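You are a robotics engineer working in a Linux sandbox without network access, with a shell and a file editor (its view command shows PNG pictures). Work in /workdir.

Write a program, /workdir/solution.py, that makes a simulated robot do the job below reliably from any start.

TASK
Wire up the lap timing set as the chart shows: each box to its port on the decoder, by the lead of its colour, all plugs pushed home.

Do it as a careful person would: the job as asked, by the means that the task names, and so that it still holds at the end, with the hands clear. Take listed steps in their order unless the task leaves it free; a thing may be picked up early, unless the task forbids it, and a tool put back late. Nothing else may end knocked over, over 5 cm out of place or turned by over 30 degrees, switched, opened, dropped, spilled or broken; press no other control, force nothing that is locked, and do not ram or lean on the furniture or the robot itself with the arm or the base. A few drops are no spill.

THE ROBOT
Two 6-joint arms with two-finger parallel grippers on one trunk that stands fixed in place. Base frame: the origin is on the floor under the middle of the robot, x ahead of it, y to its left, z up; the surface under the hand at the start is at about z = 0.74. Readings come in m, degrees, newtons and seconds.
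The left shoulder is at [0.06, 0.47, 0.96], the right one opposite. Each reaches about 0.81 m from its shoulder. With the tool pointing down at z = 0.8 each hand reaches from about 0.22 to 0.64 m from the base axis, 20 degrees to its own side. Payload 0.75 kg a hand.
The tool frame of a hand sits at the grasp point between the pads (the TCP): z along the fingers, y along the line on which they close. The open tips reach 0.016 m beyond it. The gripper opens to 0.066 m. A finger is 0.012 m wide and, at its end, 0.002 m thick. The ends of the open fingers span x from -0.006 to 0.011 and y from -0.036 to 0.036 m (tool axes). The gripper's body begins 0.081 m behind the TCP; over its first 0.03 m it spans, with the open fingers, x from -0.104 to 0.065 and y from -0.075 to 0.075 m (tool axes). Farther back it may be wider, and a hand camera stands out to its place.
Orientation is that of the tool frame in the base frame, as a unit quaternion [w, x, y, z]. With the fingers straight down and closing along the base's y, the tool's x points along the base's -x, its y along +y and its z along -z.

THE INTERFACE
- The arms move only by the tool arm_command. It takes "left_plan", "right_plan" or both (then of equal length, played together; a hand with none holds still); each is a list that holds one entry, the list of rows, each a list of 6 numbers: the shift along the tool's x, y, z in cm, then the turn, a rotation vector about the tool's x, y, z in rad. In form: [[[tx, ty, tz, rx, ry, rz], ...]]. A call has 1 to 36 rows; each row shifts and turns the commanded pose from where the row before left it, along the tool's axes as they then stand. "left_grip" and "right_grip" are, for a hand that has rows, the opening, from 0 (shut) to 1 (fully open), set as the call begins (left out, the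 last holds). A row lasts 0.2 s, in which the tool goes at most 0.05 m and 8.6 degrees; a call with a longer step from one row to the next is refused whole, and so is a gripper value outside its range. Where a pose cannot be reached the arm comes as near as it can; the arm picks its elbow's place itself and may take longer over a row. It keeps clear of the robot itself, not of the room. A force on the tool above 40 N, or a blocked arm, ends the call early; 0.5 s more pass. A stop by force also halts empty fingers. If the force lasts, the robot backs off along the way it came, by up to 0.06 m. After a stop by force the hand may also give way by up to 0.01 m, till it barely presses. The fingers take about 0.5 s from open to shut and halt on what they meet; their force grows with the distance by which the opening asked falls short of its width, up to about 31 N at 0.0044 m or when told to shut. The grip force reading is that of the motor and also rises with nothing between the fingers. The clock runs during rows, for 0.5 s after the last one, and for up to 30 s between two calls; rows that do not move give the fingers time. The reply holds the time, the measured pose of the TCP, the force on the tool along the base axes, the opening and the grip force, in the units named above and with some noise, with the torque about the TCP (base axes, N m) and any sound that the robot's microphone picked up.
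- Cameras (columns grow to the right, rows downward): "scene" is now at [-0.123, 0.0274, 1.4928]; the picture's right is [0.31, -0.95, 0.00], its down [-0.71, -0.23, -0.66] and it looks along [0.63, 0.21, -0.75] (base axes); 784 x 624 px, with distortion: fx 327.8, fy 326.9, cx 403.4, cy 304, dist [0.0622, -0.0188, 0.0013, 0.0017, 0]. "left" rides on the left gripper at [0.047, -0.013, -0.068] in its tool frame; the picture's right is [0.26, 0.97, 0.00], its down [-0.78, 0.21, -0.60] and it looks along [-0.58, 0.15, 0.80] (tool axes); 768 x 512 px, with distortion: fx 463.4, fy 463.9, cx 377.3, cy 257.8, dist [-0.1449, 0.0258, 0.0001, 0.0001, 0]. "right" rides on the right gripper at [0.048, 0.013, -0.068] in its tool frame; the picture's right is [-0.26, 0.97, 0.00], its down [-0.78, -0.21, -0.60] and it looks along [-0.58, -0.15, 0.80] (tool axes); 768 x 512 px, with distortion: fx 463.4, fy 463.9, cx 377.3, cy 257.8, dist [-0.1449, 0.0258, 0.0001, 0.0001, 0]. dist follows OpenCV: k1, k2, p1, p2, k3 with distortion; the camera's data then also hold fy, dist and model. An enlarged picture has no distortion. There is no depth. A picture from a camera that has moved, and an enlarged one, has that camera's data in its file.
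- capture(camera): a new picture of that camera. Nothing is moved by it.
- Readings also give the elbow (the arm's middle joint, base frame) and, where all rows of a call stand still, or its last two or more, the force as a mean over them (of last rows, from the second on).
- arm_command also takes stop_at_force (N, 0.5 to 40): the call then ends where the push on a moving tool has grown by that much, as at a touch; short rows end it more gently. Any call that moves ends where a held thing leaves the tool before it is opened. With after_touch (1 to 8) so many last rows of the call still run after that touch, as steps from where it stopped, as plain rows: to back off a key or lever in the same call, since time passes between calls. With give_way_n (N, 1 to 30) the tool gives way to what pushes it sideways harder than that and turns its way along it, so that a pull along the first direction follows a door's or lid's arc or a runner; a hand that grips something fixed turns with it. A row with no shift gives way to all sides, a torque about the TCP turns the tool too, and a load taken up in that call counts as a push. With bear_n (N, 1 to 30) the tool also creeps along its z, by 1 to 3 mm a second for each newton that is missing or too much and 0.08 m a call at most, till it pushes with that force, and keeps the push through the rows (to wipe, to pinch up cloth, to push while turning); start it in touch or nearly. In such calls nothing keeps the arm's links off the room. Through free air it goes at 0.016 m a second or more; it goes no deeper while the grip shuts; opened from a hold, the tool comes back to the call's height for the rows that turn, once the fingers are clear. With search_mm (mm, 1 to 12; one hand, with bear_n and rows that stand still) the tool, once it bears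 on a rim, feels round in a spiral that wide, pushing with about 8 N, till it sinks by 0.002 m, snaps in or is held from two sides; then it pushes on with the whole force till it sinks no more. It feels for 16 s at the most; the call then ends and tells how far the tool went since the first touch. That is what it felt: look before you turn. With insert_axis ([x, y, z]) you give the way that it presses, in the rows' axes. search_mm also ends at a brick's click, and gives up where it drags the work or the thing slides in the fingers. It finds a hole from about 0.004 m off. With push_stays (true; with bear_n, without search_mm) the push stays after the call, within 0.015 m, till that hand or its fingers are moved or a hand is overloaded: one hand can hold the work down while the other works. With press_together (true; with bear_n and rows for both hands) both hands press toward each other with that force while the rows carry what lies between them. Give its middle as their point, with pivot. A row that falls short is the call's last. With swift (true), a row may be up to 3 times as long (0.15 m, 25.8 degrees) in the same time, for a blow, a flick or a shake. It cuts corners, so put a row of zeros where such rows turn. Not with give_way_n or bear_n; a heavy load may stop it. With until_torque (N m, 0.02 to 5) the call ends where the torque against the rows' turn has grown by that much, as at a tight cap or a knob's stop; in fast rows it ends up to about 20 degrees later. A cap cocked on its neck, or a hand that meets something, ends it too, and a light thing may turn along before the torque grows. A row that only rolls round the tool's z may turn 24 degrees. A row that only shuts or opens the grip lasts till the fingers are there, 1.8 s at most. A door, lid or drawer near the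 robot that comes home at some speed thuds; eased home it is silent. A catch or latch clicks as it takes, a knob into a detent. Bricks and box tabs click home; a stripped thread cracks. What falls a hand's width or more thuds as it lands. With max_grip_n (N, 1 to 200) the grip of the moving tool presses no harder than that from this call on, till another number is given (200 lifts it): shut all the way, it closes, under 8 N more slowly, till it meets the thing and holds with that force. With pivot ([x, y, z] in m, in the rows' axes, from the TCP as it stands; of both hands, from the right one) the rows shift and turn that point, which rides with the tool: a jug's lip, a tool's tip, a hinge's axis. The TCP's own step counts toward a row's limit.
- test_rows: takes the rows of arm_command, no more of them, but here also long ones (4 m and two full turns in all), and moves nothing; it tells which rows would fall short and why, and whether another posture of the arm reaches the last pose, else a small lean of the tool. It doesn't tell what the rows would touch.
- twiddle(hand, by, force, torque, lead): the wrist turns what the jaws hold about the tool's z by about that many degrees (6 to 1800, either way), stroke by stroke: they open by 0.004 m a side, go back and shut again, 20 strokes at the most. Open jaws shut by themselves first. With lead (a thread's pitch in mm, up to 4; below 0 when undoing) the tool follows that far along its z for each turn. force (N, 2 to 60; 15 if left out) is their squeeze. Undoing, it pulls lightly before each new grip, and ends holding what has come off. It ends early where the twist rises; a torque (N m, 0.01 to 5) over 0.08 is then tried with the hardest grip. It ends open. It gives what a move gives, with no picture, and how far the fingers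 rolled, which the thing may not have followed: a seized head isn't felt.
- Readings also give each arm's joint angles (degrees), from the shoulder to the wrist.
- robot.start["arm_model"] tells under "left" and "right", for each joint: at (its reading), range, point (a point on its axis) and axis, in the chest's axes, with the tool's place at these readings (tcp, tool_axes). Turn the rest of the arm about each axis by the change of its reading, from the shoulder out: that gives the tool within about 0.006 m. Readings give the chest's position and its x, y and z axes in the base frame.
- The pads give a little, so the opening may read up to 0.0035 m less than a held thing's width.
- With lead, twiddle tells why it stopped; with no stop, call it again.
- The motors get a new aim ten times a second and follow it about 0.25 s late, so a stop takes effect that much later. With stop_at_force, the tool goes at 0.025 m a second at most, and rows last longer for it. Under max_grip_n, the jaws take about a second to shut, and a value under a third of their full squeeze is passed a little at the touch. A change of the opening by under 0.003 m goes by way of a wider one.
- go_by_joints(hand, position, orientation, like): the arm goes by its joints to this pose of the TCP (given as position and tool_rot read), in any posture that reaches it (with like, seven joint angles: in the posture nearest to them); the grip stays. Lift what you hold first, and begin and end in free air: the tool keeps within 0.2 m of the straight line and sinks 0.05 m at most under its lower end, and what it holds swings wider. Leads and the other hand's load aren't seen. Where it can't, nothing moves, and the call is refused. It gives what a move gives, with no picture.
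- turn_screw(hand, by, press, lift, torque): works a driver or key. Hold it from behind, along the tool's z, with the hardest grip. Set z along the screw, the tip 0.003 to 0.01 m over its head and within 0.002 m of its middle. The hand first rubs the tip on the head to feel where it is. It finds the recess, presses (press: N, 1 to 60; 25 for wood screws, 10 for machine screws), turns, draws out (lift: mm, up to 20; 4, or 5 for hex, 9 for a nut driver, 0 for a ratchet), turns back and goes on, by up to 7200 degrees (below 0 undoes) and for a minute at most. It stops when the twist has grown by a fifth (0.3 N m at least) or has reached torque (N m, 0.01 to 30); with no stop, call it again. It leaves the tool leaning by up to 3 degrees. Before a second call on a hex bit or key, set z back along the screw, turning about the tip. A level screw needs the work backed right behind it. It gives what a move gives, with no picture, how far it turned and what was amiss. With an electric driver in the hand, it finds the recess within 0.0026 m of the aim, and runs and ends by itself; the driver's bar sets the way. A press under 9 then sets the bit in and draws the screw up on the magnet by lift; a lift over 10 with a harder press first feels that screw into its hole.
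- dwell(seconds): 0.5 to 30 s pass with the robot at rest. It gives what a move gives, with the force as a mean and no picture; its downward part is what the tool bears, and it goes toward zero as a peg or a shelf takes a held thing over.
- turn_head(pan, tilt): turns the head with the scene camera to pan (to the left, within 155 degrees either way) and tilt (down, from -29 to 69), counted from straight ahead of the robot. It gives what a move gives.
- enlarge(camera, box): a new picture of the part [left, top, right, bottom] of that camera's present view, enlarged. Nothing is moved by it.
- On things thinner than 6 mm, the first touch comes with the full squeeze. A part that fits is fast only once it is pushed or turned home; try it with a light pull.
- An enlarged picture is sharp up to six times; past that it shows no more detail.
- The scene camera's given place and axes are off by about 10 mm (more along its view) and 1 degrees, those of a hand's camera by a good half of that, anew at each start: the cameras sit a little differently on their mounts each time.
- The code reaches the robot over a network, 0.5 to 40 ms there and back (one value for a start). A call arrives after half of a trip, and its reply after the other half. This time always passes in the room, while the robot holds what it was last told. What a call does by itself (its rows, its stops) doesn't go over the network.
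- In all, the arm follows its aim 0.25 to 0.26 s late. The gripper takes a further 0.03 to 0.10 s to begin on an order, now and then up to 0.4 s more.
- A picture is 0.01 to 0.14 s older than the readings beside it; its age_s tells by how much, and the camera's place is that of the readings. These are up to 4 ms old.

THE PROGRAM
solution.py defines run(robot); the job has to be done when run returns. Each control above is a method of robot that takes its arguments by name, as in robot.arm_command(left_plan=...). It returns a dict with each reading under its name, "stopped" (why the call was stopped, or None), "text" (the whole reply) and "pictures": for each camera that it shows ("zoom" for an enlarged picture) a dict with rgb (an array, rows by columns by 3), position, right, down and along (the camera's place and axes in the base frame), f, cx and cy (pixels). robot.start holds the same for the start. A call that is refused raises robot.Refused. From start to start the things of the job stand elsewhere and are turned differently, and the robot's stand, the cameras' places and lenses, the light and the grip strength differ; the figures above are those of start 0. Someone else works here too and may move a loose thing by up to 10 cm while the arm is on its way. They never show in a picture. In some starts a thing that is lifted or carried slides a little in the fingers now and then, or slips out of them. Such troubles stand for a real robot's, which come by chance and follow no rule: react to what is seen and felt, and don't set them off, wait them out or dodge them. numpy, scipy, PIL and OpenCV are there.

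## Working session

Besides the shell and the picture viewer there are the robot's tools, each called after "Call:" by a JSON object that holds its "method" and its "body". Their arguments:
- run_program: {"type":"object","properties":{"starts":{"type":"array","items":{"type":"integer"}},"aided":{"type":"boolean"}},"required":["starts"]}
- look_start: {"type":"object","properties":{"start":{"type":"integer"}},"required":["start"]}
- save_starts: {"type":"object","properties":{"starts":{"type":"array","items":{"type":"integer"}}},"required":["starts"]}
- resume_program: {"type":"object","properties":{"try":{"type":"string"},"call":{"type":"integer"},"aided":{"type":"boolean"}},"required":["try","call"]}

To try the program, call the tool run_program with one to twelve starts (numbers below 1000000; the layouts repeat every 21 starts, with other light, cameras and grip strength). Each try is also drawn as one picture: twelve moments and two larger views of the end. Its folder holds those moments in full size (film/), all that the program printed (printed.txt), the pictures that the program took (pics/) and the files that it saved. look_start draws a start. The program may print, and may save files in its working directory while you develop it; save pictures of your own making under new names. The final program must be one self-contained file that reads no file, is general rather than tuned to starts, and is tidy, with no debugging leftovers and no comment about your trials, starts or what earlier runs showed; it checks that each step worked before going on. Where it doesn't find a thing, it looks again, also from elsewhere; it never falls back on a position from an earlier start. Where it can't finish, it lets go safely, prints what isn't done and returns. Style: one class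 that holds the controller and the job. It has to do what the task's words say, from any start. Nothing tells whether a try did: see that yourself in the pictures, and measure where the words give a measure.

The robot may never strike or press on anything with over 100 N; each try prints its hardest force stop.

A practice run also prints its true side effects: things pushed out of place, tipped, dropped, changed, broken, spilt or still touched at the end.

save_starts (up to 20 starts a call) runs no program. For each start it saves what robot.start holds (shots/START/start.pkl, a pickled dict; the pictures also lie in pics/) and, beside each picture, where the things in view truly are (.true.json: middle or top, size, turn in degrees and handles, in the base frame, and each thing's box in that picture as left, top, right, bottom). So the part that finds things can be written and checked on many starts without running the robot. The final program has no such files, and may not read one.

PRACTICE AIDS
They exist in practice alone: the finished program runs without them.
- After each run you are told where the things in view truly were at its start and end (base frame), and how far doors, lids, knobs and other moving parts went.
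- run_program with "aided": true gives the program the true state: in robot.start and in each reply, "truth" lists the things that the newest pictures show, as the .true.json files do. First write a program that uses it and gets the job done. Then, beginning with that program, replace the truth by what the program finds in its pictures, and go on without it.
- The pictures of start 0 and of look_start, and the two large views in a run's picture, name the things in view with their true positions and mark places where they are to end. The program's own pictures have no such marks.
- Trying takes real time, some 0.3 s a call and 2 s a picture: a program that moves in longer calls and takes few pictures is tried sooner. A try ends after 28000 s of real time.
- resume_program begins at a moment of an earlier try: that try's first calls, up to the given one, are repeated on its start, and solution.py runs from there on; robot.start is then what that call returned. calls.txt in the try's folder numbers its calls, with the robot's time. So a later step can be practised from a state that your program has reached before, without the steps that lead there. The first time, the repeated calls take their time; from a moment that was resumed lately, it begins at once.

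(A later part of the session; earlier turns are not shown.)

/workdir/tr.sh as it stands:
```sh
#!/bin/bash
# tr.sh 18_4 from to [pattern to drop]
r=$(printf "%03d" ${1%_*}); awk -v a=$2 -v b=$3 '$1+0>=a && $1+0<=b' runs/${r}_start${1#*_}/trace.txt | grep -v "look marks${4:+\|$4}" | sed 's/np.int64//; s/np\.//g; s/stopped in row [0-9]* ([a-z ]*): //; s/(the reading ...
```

Call:
{"method": "run_program", "body": {"starts": [109,110,112,113,114,115,116,117,118,119,120,121], "aided": true}}

```text
start 109: the program ran to its end; ended at 788 s after 598 calls; force stops 0; side effects: none; picture: runs/028_start109/film.png
truly, at the start (base frame, m): yellow lead middle [0.283, 0.255, 0.743]; yellow plug middle [0.408, 0.235, 0.747], turned -115.0 degrees; yellow plug middle [0.382, 0.176, 0.747], turned -114.0 degrees; red lead middle [0.305, 0.374, 0.744]; red plug middle [0.422, 0.377, 0.747], turned -104.0 degrees; red plug middle [0.405, 0.314, 0.747], turned -105.0 degrees; blue lead middle [0.276, -0.072, 0.742]; blue plug middle [0.386, -0.035, 0.746], turned -87.0 degrees; blue plug middle [0.389, -0.099, 0.746], turned -87.0 degrees; green lead middle [0.291, -0.332, 0.743]; green plug middle [0.389, -0.266, 0.747], turned -72.0 degrees; green plug middle [0.409, -0.327, 0.747], turned -72.0 degrees; white lead middle [0.324, 0.122, 0.743]; white plug middle [0.446, 0.105, 0.747], turned -121.0 degrees; white plug middle [0.413, 0.051, 0.747], turned -121.0 degrees
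truly, at the end (base frame, m): yellow lead middle [0.452, 0.272, 0.783]; yellow plug middle [0.525, 0.42, 0.785], turned 90.0 degrees; yellow plug middle [0.525, 0.15, 0.785], turned 90.0 degrees; red lead middle [0.425, 0.233, 0.768]; red plug middle [0.515, 0.285, 0.785], turned -89.0 degrees; red plug middle [0.514, 0.1, 0.785], turned -91.0 degrees; blue lead middle [0.411, -0.059, 0.757]; blue plug middle [0.514, 0.049, 0.785], turned -89.0 degrees; blue plug middle [0.514, -0.165, 0.785], turned -91.0 degrees; green lead middle [0.418, -0.131, 0.757]; green plug middle [0.517, 0.0, 0.785], turned -90.0 degrees; green plug middle [0.517, -0.268, 0.785], turned -90.0 degrees; white lead middle [0.423, -0.201, 0.76]; white plug middle [0.517, -0.05, 0.785], turned -89.0 degrees; white plug middle [0.517, -0.352, 0.785], turned -91.0 degrees
52:bbS 71:gbS 90:gdS 109:wbR 138:bdS+along 160:wdR 196:bbR 225:bdL 254:ydS 273:ybS 292:rdL 323:ybS 343:rbL 371:ydL 407:ybL!+plug_has_slipped_out_of_finger 424:ybL!+stop+plug_has_slipped_out_of_finger SCOUT 470:TUGyb 482:ybL+across 518:gdR 549:gbR 574:gaps[0.0 0.3 0.5 0.5 -0.5 0.0 0.0 -0.2 -0.5 0.0] | calls 598 cpu 117 t 788.0

start 110: the program ran to its end; ended at 596 s after 468 calls; force stops 0; side effects: none; picture: runs/028_start110/film.png
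truly, at the start (base frame, m): yellow lead middle [0.32, 0.056, 0.743]; yellow plug middle [0.423, 0.129, 0.747], turned -70.0 degrees; yellow plug middle [0.444, 0.073, 0.747], turned -65.0 degrees; red lead middle [0.337, 0.223, 0.743]; red plug middle [0.446, 0.264, 0.747], turned -85.0 degrees; red plug middle [0.451, 0.2, 0.747], turned -85.0 degrees; blue lead middle [0.319, -0.168, 0.743]; blue plug middle [0.431, -0.2, 0.746], turned -122.0 degrees; blue plug middle [0.397, -0.254, 0.746], turned -122.0 degrees; green lead middle [0.258, -0.436, 0.741]; green plug middle [0.345, -0.355, 0.747], turned -63.0 degrees; green plug middle [0.374, -0.411, 0.747], turned -63.0 degrees; white lead middle [0.32, 0.0, 0.745]; white plug middle [0.438, 0.019, 0.747], turned -92.0 degrees; white plug middle [0.43, -0.041, 0.747], turned -97.0 degrees
truly, at the end (base frame, m): yellow lead middle [0.418, 0.18, 0.759]; yellow plug middle [0.525, 0.32, 0.785], turned -90.0 degrees; yellow plug middle [0.525, 0.05, 0.785], turned -90.0 degrees; red lead middle [0.407, 0.099, 0.758]; red plug middle [0.515, 0.185, 0.785], turned -90.0 degrees; red plug middle [0.515, 0.0, 0.785], turned -90.0 degrees; blue lead middle [0.411, -0.16, 0.757]; blue plug middle [0.514, -0.05, 0.785], turned -89.0 degrees; blue plug middle [0.514, -0.264, 0.785], turned -91.0 degrees; green lead middle [0.421, -0.239, 0.757]; green plug middle [0.517, -0.1, 0.785], turned -90.0 degrees; green plug middle [0.517, -0.368, 0.785], turned -90.0 degrees; white lead middle [0.422, -0.299, 0.762]; white plug middle [0.517, -0.15, 0.785], turned -89.0 degrees; white plug middle [0.517, -0.452, 0.785], turned -91.0 degrees
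52:bdS 72:bbS 91:gbS 110:gdS 130:wbR 159:wdR 195:bbR 225:bdR 257:ydL 292:ybL 326:rdL 357:rbL 385:gbR 414:gdR 444:gaps[-0.2 -0.5 0.0 0.0 0.0 -0.2 0.3 0.0 -0.5 0.0] | calls 468 cpu 78 t 595.5

start 112: the program ran to its end; ended at 616 s after 484 calls; force stops 2, the hardest at 40 N; side effects: none; picture: runs/028_start112/film.png
truly, at the start (base frame, m): yellow lead middle [0.333, 0.065, 0.744]; yellow plug middle [0.445, 0.123, 0.747], turned -73.0 degrees; yellow plug middle [0.461, 0.061, 0.747], turned -81.0 degrees; red lead middle [0.372, 0.336, 0.743]; red plug middle [0.483, 0.298, 0.747], turned -125.0 degrees; red plug middle [0.446, 0.246, 0.747], turned -125.0 degrees; blue lead middle [0.338, -0.231, 0.743]; blue plug middle [0.436, -0.167, 0.746], turned -73.0 degrees; blue plug middle [0.454, -0.229, 0.746], turned -73.0 degrees; green lead middle [0.364, -0.375, 0.743]; green plug middle [0.476, -0.414, 0.747], turned -125.0 degrees; green plug middle [0.44, -0.467, 0.747], turned -125.0 degrees; white lead middle [0.367, -0.039, 0.743]; white plug middle [0.477, 0.006, 0.747], turned -83.0 degrees; white plug middle [0.484, -0.058, 0.747], turned -84.0 degrees
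truly, at the end (base frame, m): yellow lead middle [0.416, 0.183, 0.761]; yellow plug middle [0.525, 0.32, 0.785], turned -89.0 degrees; yellow plug middle [0.524, 0.05, 0.785], turned -90.0 degrees; red lead middle [0.406, 0.096, 0.761]; red plug middle [0.515, 0.185, 0.785], turned -90.0 degrees; red plug middle [0.514, 0.001, 0.785], turned -94.0 degrees; blue lead middle [0.412, -0.159, 0.758]; blue plug middle [0.514, -0.05, 0.785], turned -90.0 degrees; blue plug middle [0.514, -0.264, 0.785], turned -91.0 degrees; green lead middle [0.417, -0.231, 0.759]; green plug middle [0.517, -0.1, 0.785], turned -90.0 degrees; green plug middle [0.516, -0.368, 0.785], turned -91.0 degrees; white lead middle [0.425, -0.301, 0.759]; white plug middle [0.516, -0.15, 0.785], turned -89.0 degrees; white plug middle [0.517, -0.452, 0.785], turned -91.0 degrees
54:bdS 74:gbS 93:gdS 114:wbR 142:bdS 162:wdR 194:gdR 227:gbR 259:bbR 289:bdR+nocatch+stop 326:rdL 360:rbL 391:ydL+stop 431:ybL 460:gaps[0.3 -0.2 0.5 0.0 0.7 -0.2 0.7 -0.2 -0.8 0.5] | calls 484 cpu 76 t 616.2

start 113: the program ran to its end; ended at 630 s after 483 calls; force stops 0; side effects: none; picture: runs/028_start113/film.png
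truly, at the start (base frame, m): yellow lead middle [0.244, 0.168, 0.744]; yellow plug middle [0.364, 0.207, 0.747], turned -87.0 degrees; yellow plug middle [0.368, 0.139, 0.747], turned -87.0 degrees; red lead middle [0.316, 0.344, 0.743]; red plug middle [0.414, 0.408, 0.747], turned -73.0 degrees; red plug middle [0.432, 0.347, 0.747], turned -73.0 degrees; blue lead middle [0.31, -0.199, 0.744]; blue plug middle [0.395, -0.119, 0.746], turned -63.0 degrees; blue plug middle [0.422, -0.177, 0.746], turned -64.0 degrees; green lead middle [0.282, -0.316, 0.743]; green plug middle [0.393, -0.281, 0.747], turned -86.0 degrees; green plug middle [0.399, -0.339, 0.747], turned -87.0 degrees; white lead middle [0.26, 0.032, 0.744]; white plug middle [0.372, 0.058, 0.747], turned -96.0 degrees; white plug middle [0.374, -0.006, 0.747], turned -92.0 degrees
truly, at the end (base frame, m): yellow lead middle [0.379, 0.206, 0.761]; yellow plug middle [0.475, 0.37, 0.785], turned -89.0 degrees; yellow plug middle [0.475, 0.1, 0.785], turned -90.0 degrees; red lead middle [0.358, 0.138, 0.759]; red plug middle [0.465, 0.235, 0.785], turned -89.0 degrees; red plug middle [0.465, 0.05, 0.785], turned -90.0 degrees; blue lead middle [0.36, -0.114, 0.757]; blue plug middle [0.464, -0.001, 0.785], turned -86.0 degrees; blue plug middle [0.464, -0.215, 0.784], turned -90.0 degrees; green lead middle [0.372, -0.196, 0.757]; green plug middle [0.467, -0.05, 0.785], turned -90.0 degrees; green plug middle [0.467, -0.318, 0.785], turned -90.0 degrees; white lead middle [0.374, -0.243, 0.763]; white plug middle [0.467, -0.1, 0.785], turned -89.0 degrees; white plug middle [0.467, -0.402, 0.785], turned -91.0 degrees
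50:bdS 69:wbR 99:wdR 135:ybS 157:rdS+stop+fell_short_of_its_way+stop+stop 178:ybL 218:ydL 255:rdL 285:rbL!+along+hook+along+a_cable_hangs_on_plug 305:rbL 333:bbR 367:bdR 398:gbR 432:gdR 459:gaps[0.0 -0.5 0.3 -0.2 0.0 0.3 -0.2 0.3 0.0 0.0] | calls 483 cpu 73 t 629.8

start 114: the program ran to its end; ended at 738 s after 580 calls; force stops 3, the hardest at 40 N; side effects: none; picture: runs/028_start114/film.png
truly, at the start (base frame, m): yellow lead middle [0.254, 0.237, 0.743]; yellow plug middle [0.374, 0.195, 0.747], turned -121.0 degrees; yellow plug middle [0.339, 0.144, 0.747], turned -124.0 degrees; red lead middle [0.306, 0.32, 0.744]; red plug middle [0.423, 0.33, 0.747], turned -102.0 degrees; red plug middle [0.408, 0.268, 0.747], turned -100.0 degrees; blue lead middle [0.276, -0.209, 0.743]; blue plug middle [0.391, -0.191, 0.746], turned -97.0 degrees; blue plug middle [0.383, -0.254, 0.746], turned -97.0 degrees; green lead middle [0.3, -0.399, 0.743]; green plug middle [0.396, -0.329, 0.747], turned -70.0 degrees; green plug middle [0.418, -0.388, 0.747], turned -70.0 degrees; white lead middle [0.285, -0.06, 0.743]; white plug middle [0.403, -0.047, 0.747], turned -99.0 degrees; white plug middle [0.393, -0.11, 0.747], turned -99.0 degrees
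truly, at the end (base frame, m): yellow lead middle [0.367, 0.234, 0.759]; yellow plug middle [0.475, 0.37, 0.785], turned -90.0 degrees; yellow plug middle [0.475, 0.1, 0.785], turned -89.0 degrees; red lead middle [0.357, 0.148, 0.76]; red plug middle [0.465, 0.235, 0.785], turned -90.0 degrees; red plug middle [0.464, 0.051, 0.785], turned -94.0 degrees; blue lead middle [0.359, -0.105, 0.759]; blue plug middle [0.464, 0.0, 0.785], turned -89.0 degrees; blue plug middle [0.464, -0.215, 0.785], turned -90.0 degrees; green lead middle [0.38, -0.158, 0.762]; green plug middle [0.467, -0.318, 0.785], turned -90.0 degrees; green plug middle [0.467, -0.05, 0.785], turned 90.0 degrees; white lead middle [0.38, -0.229, 0.769]; white plug middle [0.467, -0.1, 0.785], turned -89.0 degrees; white plug middle [0.467, -0.402, 0.785], turned -91.0 degrees
50:bdR 82:bbR 112:gbS 133:wbR 168:wdR 202:ydL+miss+stuck 254:ybL 291:rdL 327:rbL 359:gbR 387:gdR!+along+hook+POP+across+hook+a_cable_hangs_on_plug 409:gdR!+right_hand_cannot_bring_plug_t 433:gdR+stop RESEAT RESEAT RESEAT 458:gaps[0.3 -0.2 6.8 0.3 0.5 -0.5 1.5 0.5 0.0 - 1.3 0.3 0.3]+stop+miss+stop+miss 529:bbR 556:gaps[-0.5 -0.2 0.3 0.5 -0.5 0.3 0.0 -0.2 0.0 0.0] | calls 580 cpu 77 t 738.5

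start 115: the program ran to its end; ended at 684 s after 529 calls; force stops 0; side effects: none; picture: runs/028_start115/film.png
truly, at the start (base frame, m): yellow lead middle [0.32, 0.095, 0.745]; yellow plug middle [0.416, 0.16, 0.747], turned -76.0 degrees; yellow plug middle [0.455, 0.107, 0.747], turned -70.0 degrees; red lead middle [0.3, 0.224, 0.743]; red plug middle [0.384, 0.303, 0.747], turned -61.0 degrees; red plug middle [0.415, 0.247, 0.747], turned -69.0 degrees; blue lead middle [0.314, -0.187, 0.743]; blue plug middle [0.428, -0.206, 0.746], turned -116.0 degrees; blue plug middle [0.401, -0.263, 0.746], turned -115.0 degrees; green lead middle [0.354, -0.314, 0.743]; green plug middle [0.477, -0.272, 0.747], turned -121.0 degrees; green plug middle [0.444, -0.326, 0.747], turned -121.0 degrees; white lead middle [0.347, 0.033, 0.743]; white plug middle [0.461, -0.001, 0.747], turned -122.0 degrees; white plug middle [0.426, -0.055, 0.747], turned -122.0 degrees
truly, at the end (base frame, m): yellow lead middle [0.424, 0.187, 0.78]; yellow plug middle [0.525, 0.32, 0.785], turned 91.0 degrees; yellow plug middle [0.525, 0.05, 0.785], turned 90.0 degrees; red lead middle [0.407, 0.092, 0.761]; red plug middle [0.514, 0.185, 0.786], turned -90.0 degrees; red plug middle [0.515, 0.0, 0.785], turned -91.0 degrees; blue lead middle [0.411, -0.158, 0.758]; blue plug middle [0.514, -0.05, 0.785], turned -90.0 degrees; blue plug middle [0.514, -0.265, 0.785], turned -90.0 degrees; green lead middle [0.423, -0.259, 0.766]; green plug middle [0.517, -0.1, 0.785], turned -90.0 degrees; green plug middle [0.517, -0.368, 0.785], turned -90.0 degrees; white lead middle [0.42, -0.3, 0.767]; white plug middle [0.517, -0.15, 0.785], turned -89.0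 degrees; white plug middle [0.517, -0.452, 0.785], turned -91.0 degrees
54:bdS+stop+fell_short_of_its_way+stop 75:bbS 95:wbR 125:bdS+along 147:wdR 178:gbR 209:gdR 250:bbR 278:bdR 308:ybS 327:rdL 357:ybS 376:rbL 409:ydL 452:ybL!+hook+across+stop+held_thing_left_tool;_comm 471:ybL 505:gaps[0.0 0.7 0.3 0.3 0.3 0.0 -0.2 0.3 0.3 -0.2] | calls 529 cpu 88 t 684.0

start 116: the program ran to its end; ended at 649 s after 505 calls; force stops 0; side effects: none; picture: runs/028_start116/film.png
truly, at the start (base frame, m): yellow lead middle [0.352, 0.122, 0.743]; yellow plug middle [0.47, 0.166, 0.747], turned -84.0 degrees; yellow plug middle [0.477, 0.103, 0.747], turned -84.0 degrees; red lead middle [0.359, 0.266, 0.743]; red plug middle [0.458, 0.326, 0.747], turned -75.0 degrees; red plug middle [0.475, 0.265, 0.747], turned -75.0 degrees; blue lead middle [0.345, -0.162, 0.743]; blue plug middle [0.458, -0.133, 0.746], turned -92.0 degrees; blue plug middle [0.456, -0.197, 0.746], turned -92.0 degrees; green lead middle [0.332, -0.455, 0.743]; green plug middle [0.424, -0.38, 0.747], turned -67.0 degrees; green plug middle [0.449, -0.439, 0.747], turned -67.0 degrees; white lead middle [0.326, 0.012, 0.744]; white plug middle [0.442, 0.036, 0.747], turned -92.0 degrees; white plug middle [0.438, -0.027, 0.747], turned -95.0 degrees
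truly, at the end (base frame, m): yellow lead middle [0.416, 0.173, 0.761]; yellow plug middle [0.525, 0.32, 0.785], turned -89.0 degrees; yellow plug middle [0.525, 0.05, 0.785], turned -90.0 degrees; red lead middle [0.413, 0.107, 0.764]; red plug middle [0.515, 0.185, 0.785], turned -90.0 degrees; red plug middle [0.515, 0.0, 0.785], turned -90.0 degrees; blue lead middle [0.41, -0.159, 0.759]; blue plug middle [0.514, -0.05, 0.786], turned -90.0 degrees; blue plug middle [0.514, -0.265, 0.785], turned -91.0 degrees; green lead middle [0.419, -0.242, 0.76]; green plug middle [0.517, -0.1, 0.785], turned -90.0 degrees; green plug middle [0.517, -0.368, 0.785], turned -91.0 degrees; white lead middle [0.419, -0.299, 0.767]; white plug middle [0.516, -0.151, 0.785], turned -89.0 degrees; white plug middle [0.517, -0.452, 0.785], turned -91.0 degrees
52:bdS 72:gbS 91:gdS 111:wbR!+right_hand_cannot_bring_plug_t 130:wbR 160:wdR 195:bbR 222:bdR 263:ybS 282:rdL 313:rbL 343:ydL 382:ybL 419:gbR 450:gdR 481:gaps[-0.2 0.0 0.0 -0.2 0.0 0.0 -0.5 0.7 0.0 0.0] | calls 505 cpu 80 t 649.2

start 117: the program ran to its end; ended at 547 s after 432 calls; force stops 2, the hardest at 40 N; side effects: none; picture: runs/028_start117/film.png
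truly, at the start (base frame, m): yellow lead middle [0.281, 0.143, 0.743]; yellow plug middle [0.386, 0.192, 0.747], turned -81.0 degrees; yellow plug middle [0.413, 0.146, 0.747], turned -79.0 degrees; red lead middle [0.363, 0.286, 0.743]; red plug middle [0.445, 0.368, 0.747], turned -62.0 degrees; red plug middle [0.476, 0.312, 0.747], turned -61.0 degrees; blue lead middle [0.325, -0.12, 0.744]; blue plug middle [0.404, -0.034, 0.746], turned -58.0 degrees; blue plug middle [0.437, -0.089, 0.746], turned -58.0 degrees; green lead middle [0.363, -0.225, 0.743]; green plug middle [0.476, -0.188, 0.747], turned -86.0 degrees; green plug middle [0.479, -0.25, 0.747], turned -87.0 degrees; white lead middle [0.342, 0.078, 0.743]; white plug middle [0.46, 0.078, 0.747], turned -106.0 degrees; white plug middle [0.443, 0.017, 0.747], turned -106.0 degrees
truly, at the end (base frame, m): yellow lead middle [0.416, 0.279, 0.757]; yellow plug middle [0.525, 0.42, 0.785], turned -89.0 degrees; yellow plug middle [0.525, 0.15, 0.785], turned -90.0 degrees; red lead middle [0.42, 0.224, 0.759]; red plug middle [0.515, 0.285, 0.785], turned -90.0 degrees; red plug middle [0.514, 0.1, 0.786], turned -89.0 degrees; blue lead middle [0.411, -0.058, 0.758]; blue plug middle [0.514, 0.05, 0.785], turned -89.0 degrees; blue plug middle [0.514, -0.165, 0.785], turned -91.0 degrees; green lead middle [0.421, -0.145, 0.759]; green plug middle [0.517, 0.0, 0.785], turned -89.0 degrees; green plug middle [0.517, -0.268, 0.785], turned -90.0 degrees; white lead middle [0.423, -0.192, 0.765]; white plug middle [0.517, -0.05, 0.785], turned -89.0 degrees; white plug middle [0.517, -0.352, 0.785], turned -91.0 degrees
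52:bbS 72:wbR 101:bdS 122:wdR 154:bbR 184:bdL+stop 212:ydL 252:ybL+stop 285:rdL 316:rbL 344:gbR 376:gdR 408:gaps[0.7 0.0 0.3 0.0 0.3 0.0 0.3 -0.2 -0.5 0.0] | calls 432 cpu 64 t 547.0

start 118: the program ran to its end; ended at 630 s after 488 calls; force stops 0; side effects: none; picture: runs/028_start118/film.png
truly, at the start (base frame, m): yellow lead middle [0.256, 0.196, 0.745]; yellow plug middle [0.385, 0.2, 0.747], turned -103.0 degrees; yellow plug middle [0.365, 0.139, 0.747], turned -102.0 degrees; red lead middle [0.299, 0.274, 0.743]; red plug middle [0.402, 0.327, 0.747], turned -79.0 degrees; red plug middle [0.414, 0.265, 0.747], turned -79.0 degrees; blue lead middle [0.31, -0.03, 0.743]; blue plug middle [0.423, -0.057, 0.746], turned -118.0 degrees; blue plug middle [0.391, -0.112, 0.746], turned -119.0 degrees; green lead middle [0.308, -0.362, 0.743]; green plug middle [0.38, -0.268, 0.747], turned -53.0 degrees; green plug middle [0.419, -0.319, 0.747], turned -53.0 degrees; white lead middle [0.285, 0.069, 0.745]; white plug middle [0.401, 0.097, 0.747], turned -88.0 degrees; white plug middle [0.398, 0.035, 0.747], turned -94.0 degrees
truly, at the end (base frame, m): yellow lead middle [0.368, 0.269, 0.761]; yellow plug middle [0.475, 0.42, 0.785], turned -90.0 degrees; yellow plug middle [0.475, 0.15, 0.785], turned -90.0 degrees; red lead middle [0.366, 0.223, 0.76]; red plug middle [0.465, 0.285, 0.786], turned -89.0 degrees; red plug middle [0.465, 0.1, 0.785], turned -90.0 degrees; blue lead middle [0.362, -0.053, 0.757]; blue plug middle [0.464, 0.049, 0.785], turned -89.0 degrees; blue plug middle [0.464, -0.165, 0.785], turned -90.0 degrees; green lead middle [0.369, -0.14, 0.761]; green plug middle [0.467, 0.0, 0.785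], turned -90.0 degrees; green plug middle [0.467, -0.268, 0.785], turned -91.0 degrees; white lead middle [0.371, -0.196, 0.766]; white plug middle [0.467, -0.05, 0.785], turned -89.0 degrees; white plug middle [0.466, -0.352, 0.785], turned -91.0 degrees
54:bdS 74:gdS 94:wbR!+plug_does_not_sit_well_in_fing 113:wbR 142:wdR 176:ybL 214:ydL!+plug_does_not_sit_well_in_fing 238:ydL 279:bbR 308:bdL 339:rdL 370:rbL 399:gbR 432:gdR 464:gaps[0.0 -0.2 0.3 0.0 -0.2 0.0 0.7 0.3 -0.2 0.5] | calls 488 cpu 73 t 630.1

start 119: the program ran to its end; ended at 584 s after 473 calls; force stops 1, the hardest at 40 N; side effects: none; picture: runs/028_start119/film.png
truly, at the start (base frame, m): yellow lead middle [0.309, 0.196, 0.744]; yellow plug middle [0.445, 0.224, 0.747], turned -90.0 degrees; yellow plug middle [0.42, 0.149, 0.747], turned -96.0 degrees; red lead middle [0.268, 0.344, 0.742]; red plug middle [0.352, 0.424, 0.747], turned -62.0 degrees; red plug middle [0.381, 0.368, 0.747], turned -62.0 degrees; blue lead middle [0.297, -0.054, 0.743]; blue plug middle [0.413, -0.062, 0.746], turned -109.0 degrees; blue plug middle [0.391, -0.122, 0.746], turned -111.0 degrees; green lead middle [0.356, -0.235, 0.743]; green plug middle [0.469, -0.2, 0.747], turned -89.0 degrees; green plug middle [0.471, -0.264, 0.747], turned -89.0 degrees; white lead middle [0.293, 0.085, 0.743]; white plug middle [0.43, 0.062, 0.747], turned -110.0 degrees; white plug middle [0.366, 0.014, 0.747], turned -115.0 degrees
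truly, at the end (base frame, m): yellow lead middle [0.417, 0.284, 0.761]; yellow plug middle [0.525, 0.42, 0.785], turned -90.0 degrees; yellow plug middle [0.525, 0.15, 0.785], turned -90.0 degrees; red lead middle [0.407, 0.193, 0.758]; red plug middle [0.515, 0.285, 0.785], turned -89.0 degrees; red plug middle [0.515, 0.1, 0.785], turned -90.0 degrees; blue lead middle [0.41, -0.058, 0.757]; blue plug middle [0.514, 0.049, 0.785], turned -89.0 degrees; blue plug middle [0.514, -0.165, 0.784], turned -91.0 degrees; green lead middle [0.42, -0.136, 0.759]; green plug middle [0.517, 0.0, 0.785], turned -90.0 degrees; green plug middle [0.517, -0.268, 0.785], turned -90.0 degrees; white lead middle [0.422, -0.197, 0.762]; white plug middle [0.517, -0.05, 0.785], turned -89.0 degrees; white plug middle [0.517, -0.352, 0.785], turned -91.0 degrees
52:bdS 72:bbS 91:wbR!+miss+plug_has_swung_in_fingers 125:rdL+stop 155:rbL 183:bbR 217:bdL 252:ydL 291:ybL 327:wdR 358:wbR 392:gbR 421:gdR 449:gaps[0.0 0.3 0.3 0.3 -0.5 0.0 0.0 -0.2 0.3 0.3] | calls 473 cpu 68 t 583.9

start 120: the program ran to its end; ended at 633 s after 512 calls; force stops 0; side effects: none; picture: runs/028_start120/film.png
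truly, at the start (base frame, m): yellow lead middle [0.298, -0.008, 0.743]; yellow plug middle [0.403, 0.062, 0.747], turned -70.0 degrees; yellow plug middle [0.425, 0.002, 0.747], turned -74.0 degrees; red lead middle [0.289, 0.155, 0.743]; red plug middle [0.396, 0.201, 0.747], turned -83.0 degrees; red plug middle [0.404, 0.138, 0.747], turned -83.0 degrees; blue lead middle [0.313, -0.217, 0.743]; blue plug middle [0.427, -0.191, 0.746], turned -93.0 degrees; blue plug middle [0.423, -0.254, 0.746], turned -93.0 degrees; green lead middle [0.319, -0.41, 0.743]; green plug middle [0.423, -0.352, 0.747], turned -76.0 degrees; green plug middle [0.438, -0.414, 0.747], turned -76.0 degrees; white lead middle [0.256, -0.124, 0.745]; white plug middle [0.371, -0.061, 0.747], turned -73.0 degrees; white plug middle [0.368, -0.143, 0.747], turned -82.0 degrees
truly, at the end (base frame, m): yellow lead middle [0.365, 0.129, 0.759]; yellow plug middle [0.475, 0.27, 0.785], turned -89.0 degrees; yellow plug middle [0.474, 0.0, 0.785], turned -91.0 degrees; red lead middle [0.37, 0.076, 0.76]; red plug middle [0.465, 0.135, 0.786], turned -88.0 degrees; red plug middle [0.464, -0.049, 0.785], turned -94.0 degrees; blue lead middle [0.361, -0.209, 0.759]; blue plug middle [0.464, -0.1, 0.786], turned -89.0 degrees; blue plug middle [0.464, -0.314, 0.785], turned -91.0 degrees; green lead middle [0.375, -0.291, 0.756]; green plug middle [0.467, -0.15, 0.785], turned -90.0 degrees; green plug middle [0.467, -0.418, 0.785], turned -90.0 degrees; white lead middle [0.378, -0.33, 0.764]; white plug middle [0.467, -0.2, 0.785], turned -90.0 degrees; white plug middle [0.466, -0.502, 0.785], turned -91.0 degrees
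54:bdS 73:wbR!+along+hook+along+a_cable_hangs_on_plug 94:bdS+stop+held_thing_left_tool;_comm 111:wbR 142:wdR 174:bbR 202:bdR!+hook+along+a_cable_hangs_on_plug 222:bdR 255:ydL 301:ybL 338:rdL 370:rbL 398:gbR 428:gdR!+stop+held_thing_left_tool;_comm 445:gdR RESEAT 476:gaps[0.0 -0.2 0.5 0.5 0.0 -0.2 1.0 0.3 0.0 -0.5 0.5]+miss | calls 512 cpu 75 t 633.2

start 121: the program ran to its end; ended at 835 s after 633 calls; force stops 2, the hardest at 40 N; side effects: none; picture: runs/028_start121/film.png
truly, at the start (base frame, m): yellow lead middle [0.269, 0.048, 0.746]; yellow plug middle [0.361, 0.137, 0.747], turned -61.0 degrees; yellow plug middle [0.389, 0.078, 0.747], turned -59.0 degrees; red lead middle [0.303, 0.37, 0.743]; red plug middle [0.419, 0.381, 0.747], turned -101.0 degrees; red plug middle [0.407, 0.318, 0.747], turned -101.0 degrees; blue lead middle [0.284, -0.065, 0.744]; blue plug middle [0.401, -0.073, 0.746], turned -112.0 degrees; blue plug middle [0.377, -0.133, 0.746], turned -111.0 degrees; green lead middle [0.309, -0.307, 0.743]; green plug middle [0.422, -0.345, 0.747], turned -124.0 degrees; green plug middle [0.386, -0.397, 0.747], turned -124.0 degrees; white lead middle [0.292, -0.001, 0.747]; white plug middle [0.407, 0.032, 0.747], turned -90.0 degrees; white plug middle [0.406, -0.031, 0.747], turned -91.0 degrees
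truly, at the end (base frame, m): yellow lead middle [0.385, 0.202, 0.772]; yellow plug middle [0.475, 0.37, 0.785], turned -90.0 degrees; yellow plug middle [0.475, 0.1, 0.785], turned 90.0 degrees; red lead middle [0.358, 0.158, 0.771]; red plug middle [0.464, 0.049, 0.785], turned -89.0 degrees; red plug middle [0.465, 0.235, 0.785], turned 90.0 degrees; blue lead middle [0.409, -0.165, 0.786]; blue plug middle [0.464, -0.216, 0.785], turned -87.0 degrees; blue plug middle [0.464, -0.003, 0.785], turned 98.0 degrees; green lead middle [0.393, -0.176, 0.768]; green plug middle [0.467, -0.318, 0.785], turned 89.0 degrees; green plug middle [0.467, -0.05, 0.785], turned -90.0 degrees; white lead middle [0.406, -0.243, 0.789]; white plug middle [0.467, -0.1, 0.784], turned -90.0 degrees; white plug middle [0.467, -0.402, 0.785], turned -91.0 degrees
50:bbS 70:gbS 89:bdS 108:bdS 130:wbR!+plug_lies_out_of_right_hand's_ 139:wbR!+plug_lies_out_of_right_hand's_ SCOUT 176:TUGwb 188:wdR 220:wbR 250:rbS 269:ybS 288:ybL+miss 341:ydL 378:bbR 408:bdR+stop+nocatch 455:rdL 483:rbL!+along+hook+along+a_cable_hangs_on_plug 504:rbL 532:gdR 564:gbR RESEAT 593:gaps[-0.2 -0.5 0.3 0.3 0.5 1.3 0.0 0.0 0.0 0.5 0.0]+stop+miss | calls 633 cpu 115 t 835.1
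```

```bash
cd /workdir; mkdir -p old/r28; cp p1.py p3.py p4.py old/r28/; ./tr.sh 28_121 50 190 'drive|press|look|held|grip' | cut -c1-150 | uniq | head -60; ls runs/028_start121/film | tail -3
```

```text
50 SURVEY [34, 10, 15] r(423,380,-4|1.4) r(411,318,-8|1.4) y(356,134,28|1.4) y(384,75,24|1.4) w(410,32,0|1.4) w(409,-30,0|1.4) b(405,-73,-15|1.4) b(38
50 ORDER wbyrg bd:0.9 bb:1.0 gb:1.0 gd:0.2
50 JOB ('blue', 'box') None [ 382. -133.7] -20
50 SPOT [ 421.1 -163.7] 0
50 MOVER right [40. 0.] [ 40. 30. 110. 100. -25. 100.]
51 drive r [ 372 -128 842] err [-4.7 -2.3 -9.8] rot 1.5 q [ 64 31 101 129 -56 113] F [-4.7, -11.3, 3.3] 
52 spot [ 378.8 -132.1 743. ] yaw -21 pitch 1 TRUTH err [ 1.4 1.1 -3. ] yaw -21 tilt 90
53 drive r [ 369 -125 792] err [0.4 1.7 0.4] rot 0.2 q [ 64 37 100 126 -53 120] F [-5.0, -11.2, 4.1] 
54 spot [ 378.6 -132.4 743.5] yaw -21 pitch 1 TRUTH err [ 1.2 0.8 -2.5] yaw -21 tilt 90
55 drive r [ 363 -123 771] err [-0.9 0.4 0.7] rot 0.2 q [ 65 40 100 125 -52 124] F [1.6, 4.1, 3.6] 
56 drive r [ 363 -123 757] err [ 0.7 -3.3 -1.9] rot 0.7 q [ 65 42 100 124 -51 124] F [-5.1, -9.6, 6.2] 
57 drive r [ 364 -123 757] err [-0.6 1.1 -0.5] rot 0.4 q [ 65 42 100 124 -51 125] F [-2.2, -7.0, -3.0] 
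58 grip 0.0 0.0148
59 drive r [ 364 -121 796] err [-1. 0. -4.2] rot 0.3 q [ 65 37 100 127 -53 121] F [6.0, 12.2, -8.9] 
60 held True [-0.3 1.3] [-0.3 0.3 -0. ] tilt 39 pitch 0 gap 0.0148 TRUTH err [ 0.8 0.4 -1.4] yaw -20 tilt 91
60 SPOT [ 401.1 -174.8] 0
61 drive r [ 353 -172 787] err [2. 0.1 5.8] rot 0.5 q [ 61 26 122 104 -35 126] F [-3.6, -3.2, 5.6] 
62 drive r [ 383 -172 765] err [-3.7 -2.6 -4.3] rot 0.9 q [ 57 33 119 98 -32 128] F [-6.5, -6.0, 7.9] 
63 drive r [ 384 -171 758] err [-1.3 -0.7 -0.5] rot 0.4 q [ 57 34 118 96 -32 130] F [-5.8, -6.5, 6.7] 
64 grip 0.027 0.027
65 drive r [ 364 -171 791] err [-1. 0.5 -3.7] rot 0.4 q [ 59 27 121 104 -34 124] F [6.7, 9.5, -8.7] 
66 drive r [ 340 -470 1000] err [ 1.3 -0.1 2.7] rot 1.2 q [ 15 -35 142 147 -43 54] F [2.3, 1.0, -9.4] 
70 SURVEY [33, 11, 15] r(423,380,-4|1.4) r(411,318,-8|1.4) y(356,134,28|1.4) y(384,75,24|1.4) w(410,32,0|1.4) w(410,-30,0|1.4) b(404,-73,-15|1.4) b(40
70 ORDER wbyrg bd:0.9 gd:0.2 gb:1.0
70 JOB ('green', 'box') None [ 387.7 -397.5] -32
70 SPOT [ 421.1 -292.5] 0
70 MOVER right [40. 0.] [ 40. 30. 110. 100. -25. 100.]
71 drive r [ 379 -389 841] err [ 1.1 1.4 -1.1] rot 0.2 q [ 35 8 141 106 -38 127] F [0.9, 2.5, 5.6] 
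72 spot [ 384.9 -395.5 745.5] yaw -34 pitch -2 TRUTH err [ 0.6 0.4 -1.5] yaw -34 tilt 90
73 drive r [ 376 -386 790] err [0.7 0.4 0.7] rot 0.2 q [ 36 19 140 96 -37 144] F [-6.6, -4.6, 6.5] 
74 spot [ 385.4 -395. 746.4] yaw -34 pitch 1 TRUTH err [ 1. 0.9 -0.5] yaw -34 tilt 90
75 drive r [ 376 -386 769] err [-0.7 -0.6 -0.1] rot 0.6 q [ 36 24 140 90 -37 152] F [-6.3, -2.9, 6.4] 
76 drive r [ 376 -386 755] err [-0.4 -0.3 0.8] rot 0.6 q [ 36 27 140 86 -37 156] F [-6.4, -3.1, 6.7] 
77 grip 0.0 0.0125
78 drive r [ 376 -386 795] err [-1. 1.3 -0.1] rot 0.6 q [ 36 18 141 97 -37 143] F [8.4, 5.3, -10.0] 
79 held True [-0. -0.7] [0.5 0. 0. ] tilt 40 pitch -0 gap 0.0125 TRUTH err [ 1.4 1. -2.4] yaw -34 tilt 90
79 SPOT [ 401.4 -288.8] 0
80 drive r [ 358 -287 787] err [-1. -0.5 -3.2] rot 0.4 q [ 46 19 143 67 -29 151] F [1.5, 3.8, 2.9] 
81 drive r [ 388 -287 765] err [ 0.7 -1.4 -0.5] rot 0.4 q [ 41 25 138 60 -28 154] F [-6.3, -4.0, 6.7] 
82 drive r [ 389 -286 759] err [-3. 1.7 -0.9] rot 0.5 q [ 42 27 138 58 -29 157] F [-4.9, -6.1, 8.4] 
83 grip 0.027 0.0274
84 drive r [ 368 -283 791] err [ 1.4 0.3 -0. ] rot 0.7 q [ 45 19 141 67 -28 150] F [6.6, 5.0, -10.7] 
85 drive r [ 340 -470 1000] err [-2.6 -1. 3. ] rot 1.5 q [ 15 -36 142 148 -43 54] F [1.9, 1.9, -8.8] 
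89 SURVEY [33, 11, 16] r(423,380,-4|1.5) r(411,318,-8|1.4) y(356,134,28|1.4) y(384,74,24|1.4) w(410,32,0|1.4) w(410,-31,0|1.4) b(406,-73,-15|1.4) b(40
89 ORDER wbyrg bd:0.9 gd:0.2
89 JOB ('blue', 'decoder') None [406. -73.3] -16
89 SPOT [381.4 -73.3] 29
89 MOVER right [40. 0.] [ 40. 30. 110. 100. -25. 100.]
90 drive r [395 -68 842] err [-4.8 1.5 -6.4] rot 1.0 q [ 65 39 85 132 -59 104] F [-6.6, -13.0, 3.6] 
91 spot [403.3 -72.4 743.5] yaw -22 pitch 2 TRUTH err [ 1.8 0.8 -2.5] yaw -22 tilt 90
92 drive r [393 -66 792] err [ 0.1 0.5 -2.1] rot 0.3 q [ 65 46 81 132 -60 111] F [-6.9, -14.1, 4.2] 
93 spot [403.2 -72.4 743.5] yaw -22 pitch 2 TRUTH err [ 1.7 0.8 -2.5] yaw -22 tilt 90
94 drive r [393 -66 771] err [ 0.4 -1.3 -0. ] rot 0.3 q [ 65 49 80 131 -59 113] F [-5.4, -10.3, 5.1] 
95 drive r [393 -66 757] err [ 0.6 -1.7 -0.8] rot 0.6 q [ 65 51 80 130 -58 114] F [-7.1, -12.7, 6.0] 
96 grip 0.0 0.0148
97 drive r [394 -67 796] err [-0.2 1.5 -2.1] rot 0.4 q [ 65 46 80 132 -60 111] F [7.3, 15.0, -8.8] 
98 held True [-0. 0.9] [-0.3 0.2 0. ] tilt 40 pitch -0 gap 0.0148 TRUTH err [ 1.4 1.5 -2.1] yaw -21 tilt 91
98 SPOT [381.3 -70.7] 0
99 drive r [370 -68 787] err [-1.2 -0.3 1.6] rot 0.4 q [ 66 38 98 119 -42 110] F [0.3, 3.9, 4.2] 
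100 drive r [370 -68 765] err [ 1. -1.9 -1.7] rot 0.5 q [ 65 42 97 117 -41 112] F [-5.1, -9.6, 6.5] 
09_669s.png
10_743s.png
11_835s.png
```

```bash
cd /workdir && ls && wc -l p1.py p3.py p4.py
```

```text
__pycache__
ba1.py
ba2.py
ba3.py
ba4.py
ba6.pkl
dev.py
devsol.py
devsol2.py
ds.pkl
ds.py
exp.py
exp2.py
fake.py
geo.py
gl.py
ins.py
k1.py
k10.py
k11.py
k12.py
k13.pkl
k13.py
k13b.py
k14.py
k15.pkl
k15.py
k16.py
k17.py
k18.py
k19.py
k2.py
k20.py
k21.py
k22.py
k23.py
k24.py
k25.py
k26.py
k27.py
k28.py
k29.py
k3.py
k30.py
k31.py
k32.py
k33.py
k34.py
k35.py
k36.py
k4.py
k5.py
k6.py
k7.py
k8.pkl
k8.py
k8b.py
k9.py
kin.py
km.py
km2.py
labels.pkl
lay.py
mont.py
montage.py
mosaic0.png
old
p1.py
p3.py
p4.py
pics
pk.py
reg6.pkl
rp.py
runs
shots
solution.py
start0
t1.py
t2.py
t3.py
t4.py
t5.py
t6.py
t7.py
t8.py
th_left.pkl
th_right.pkl
top.py
tr.sh
tx.py
view
vv.py
w0.pkl
  588 p1.py
  205 p3.py
  793 p4.py
 1586 total
```

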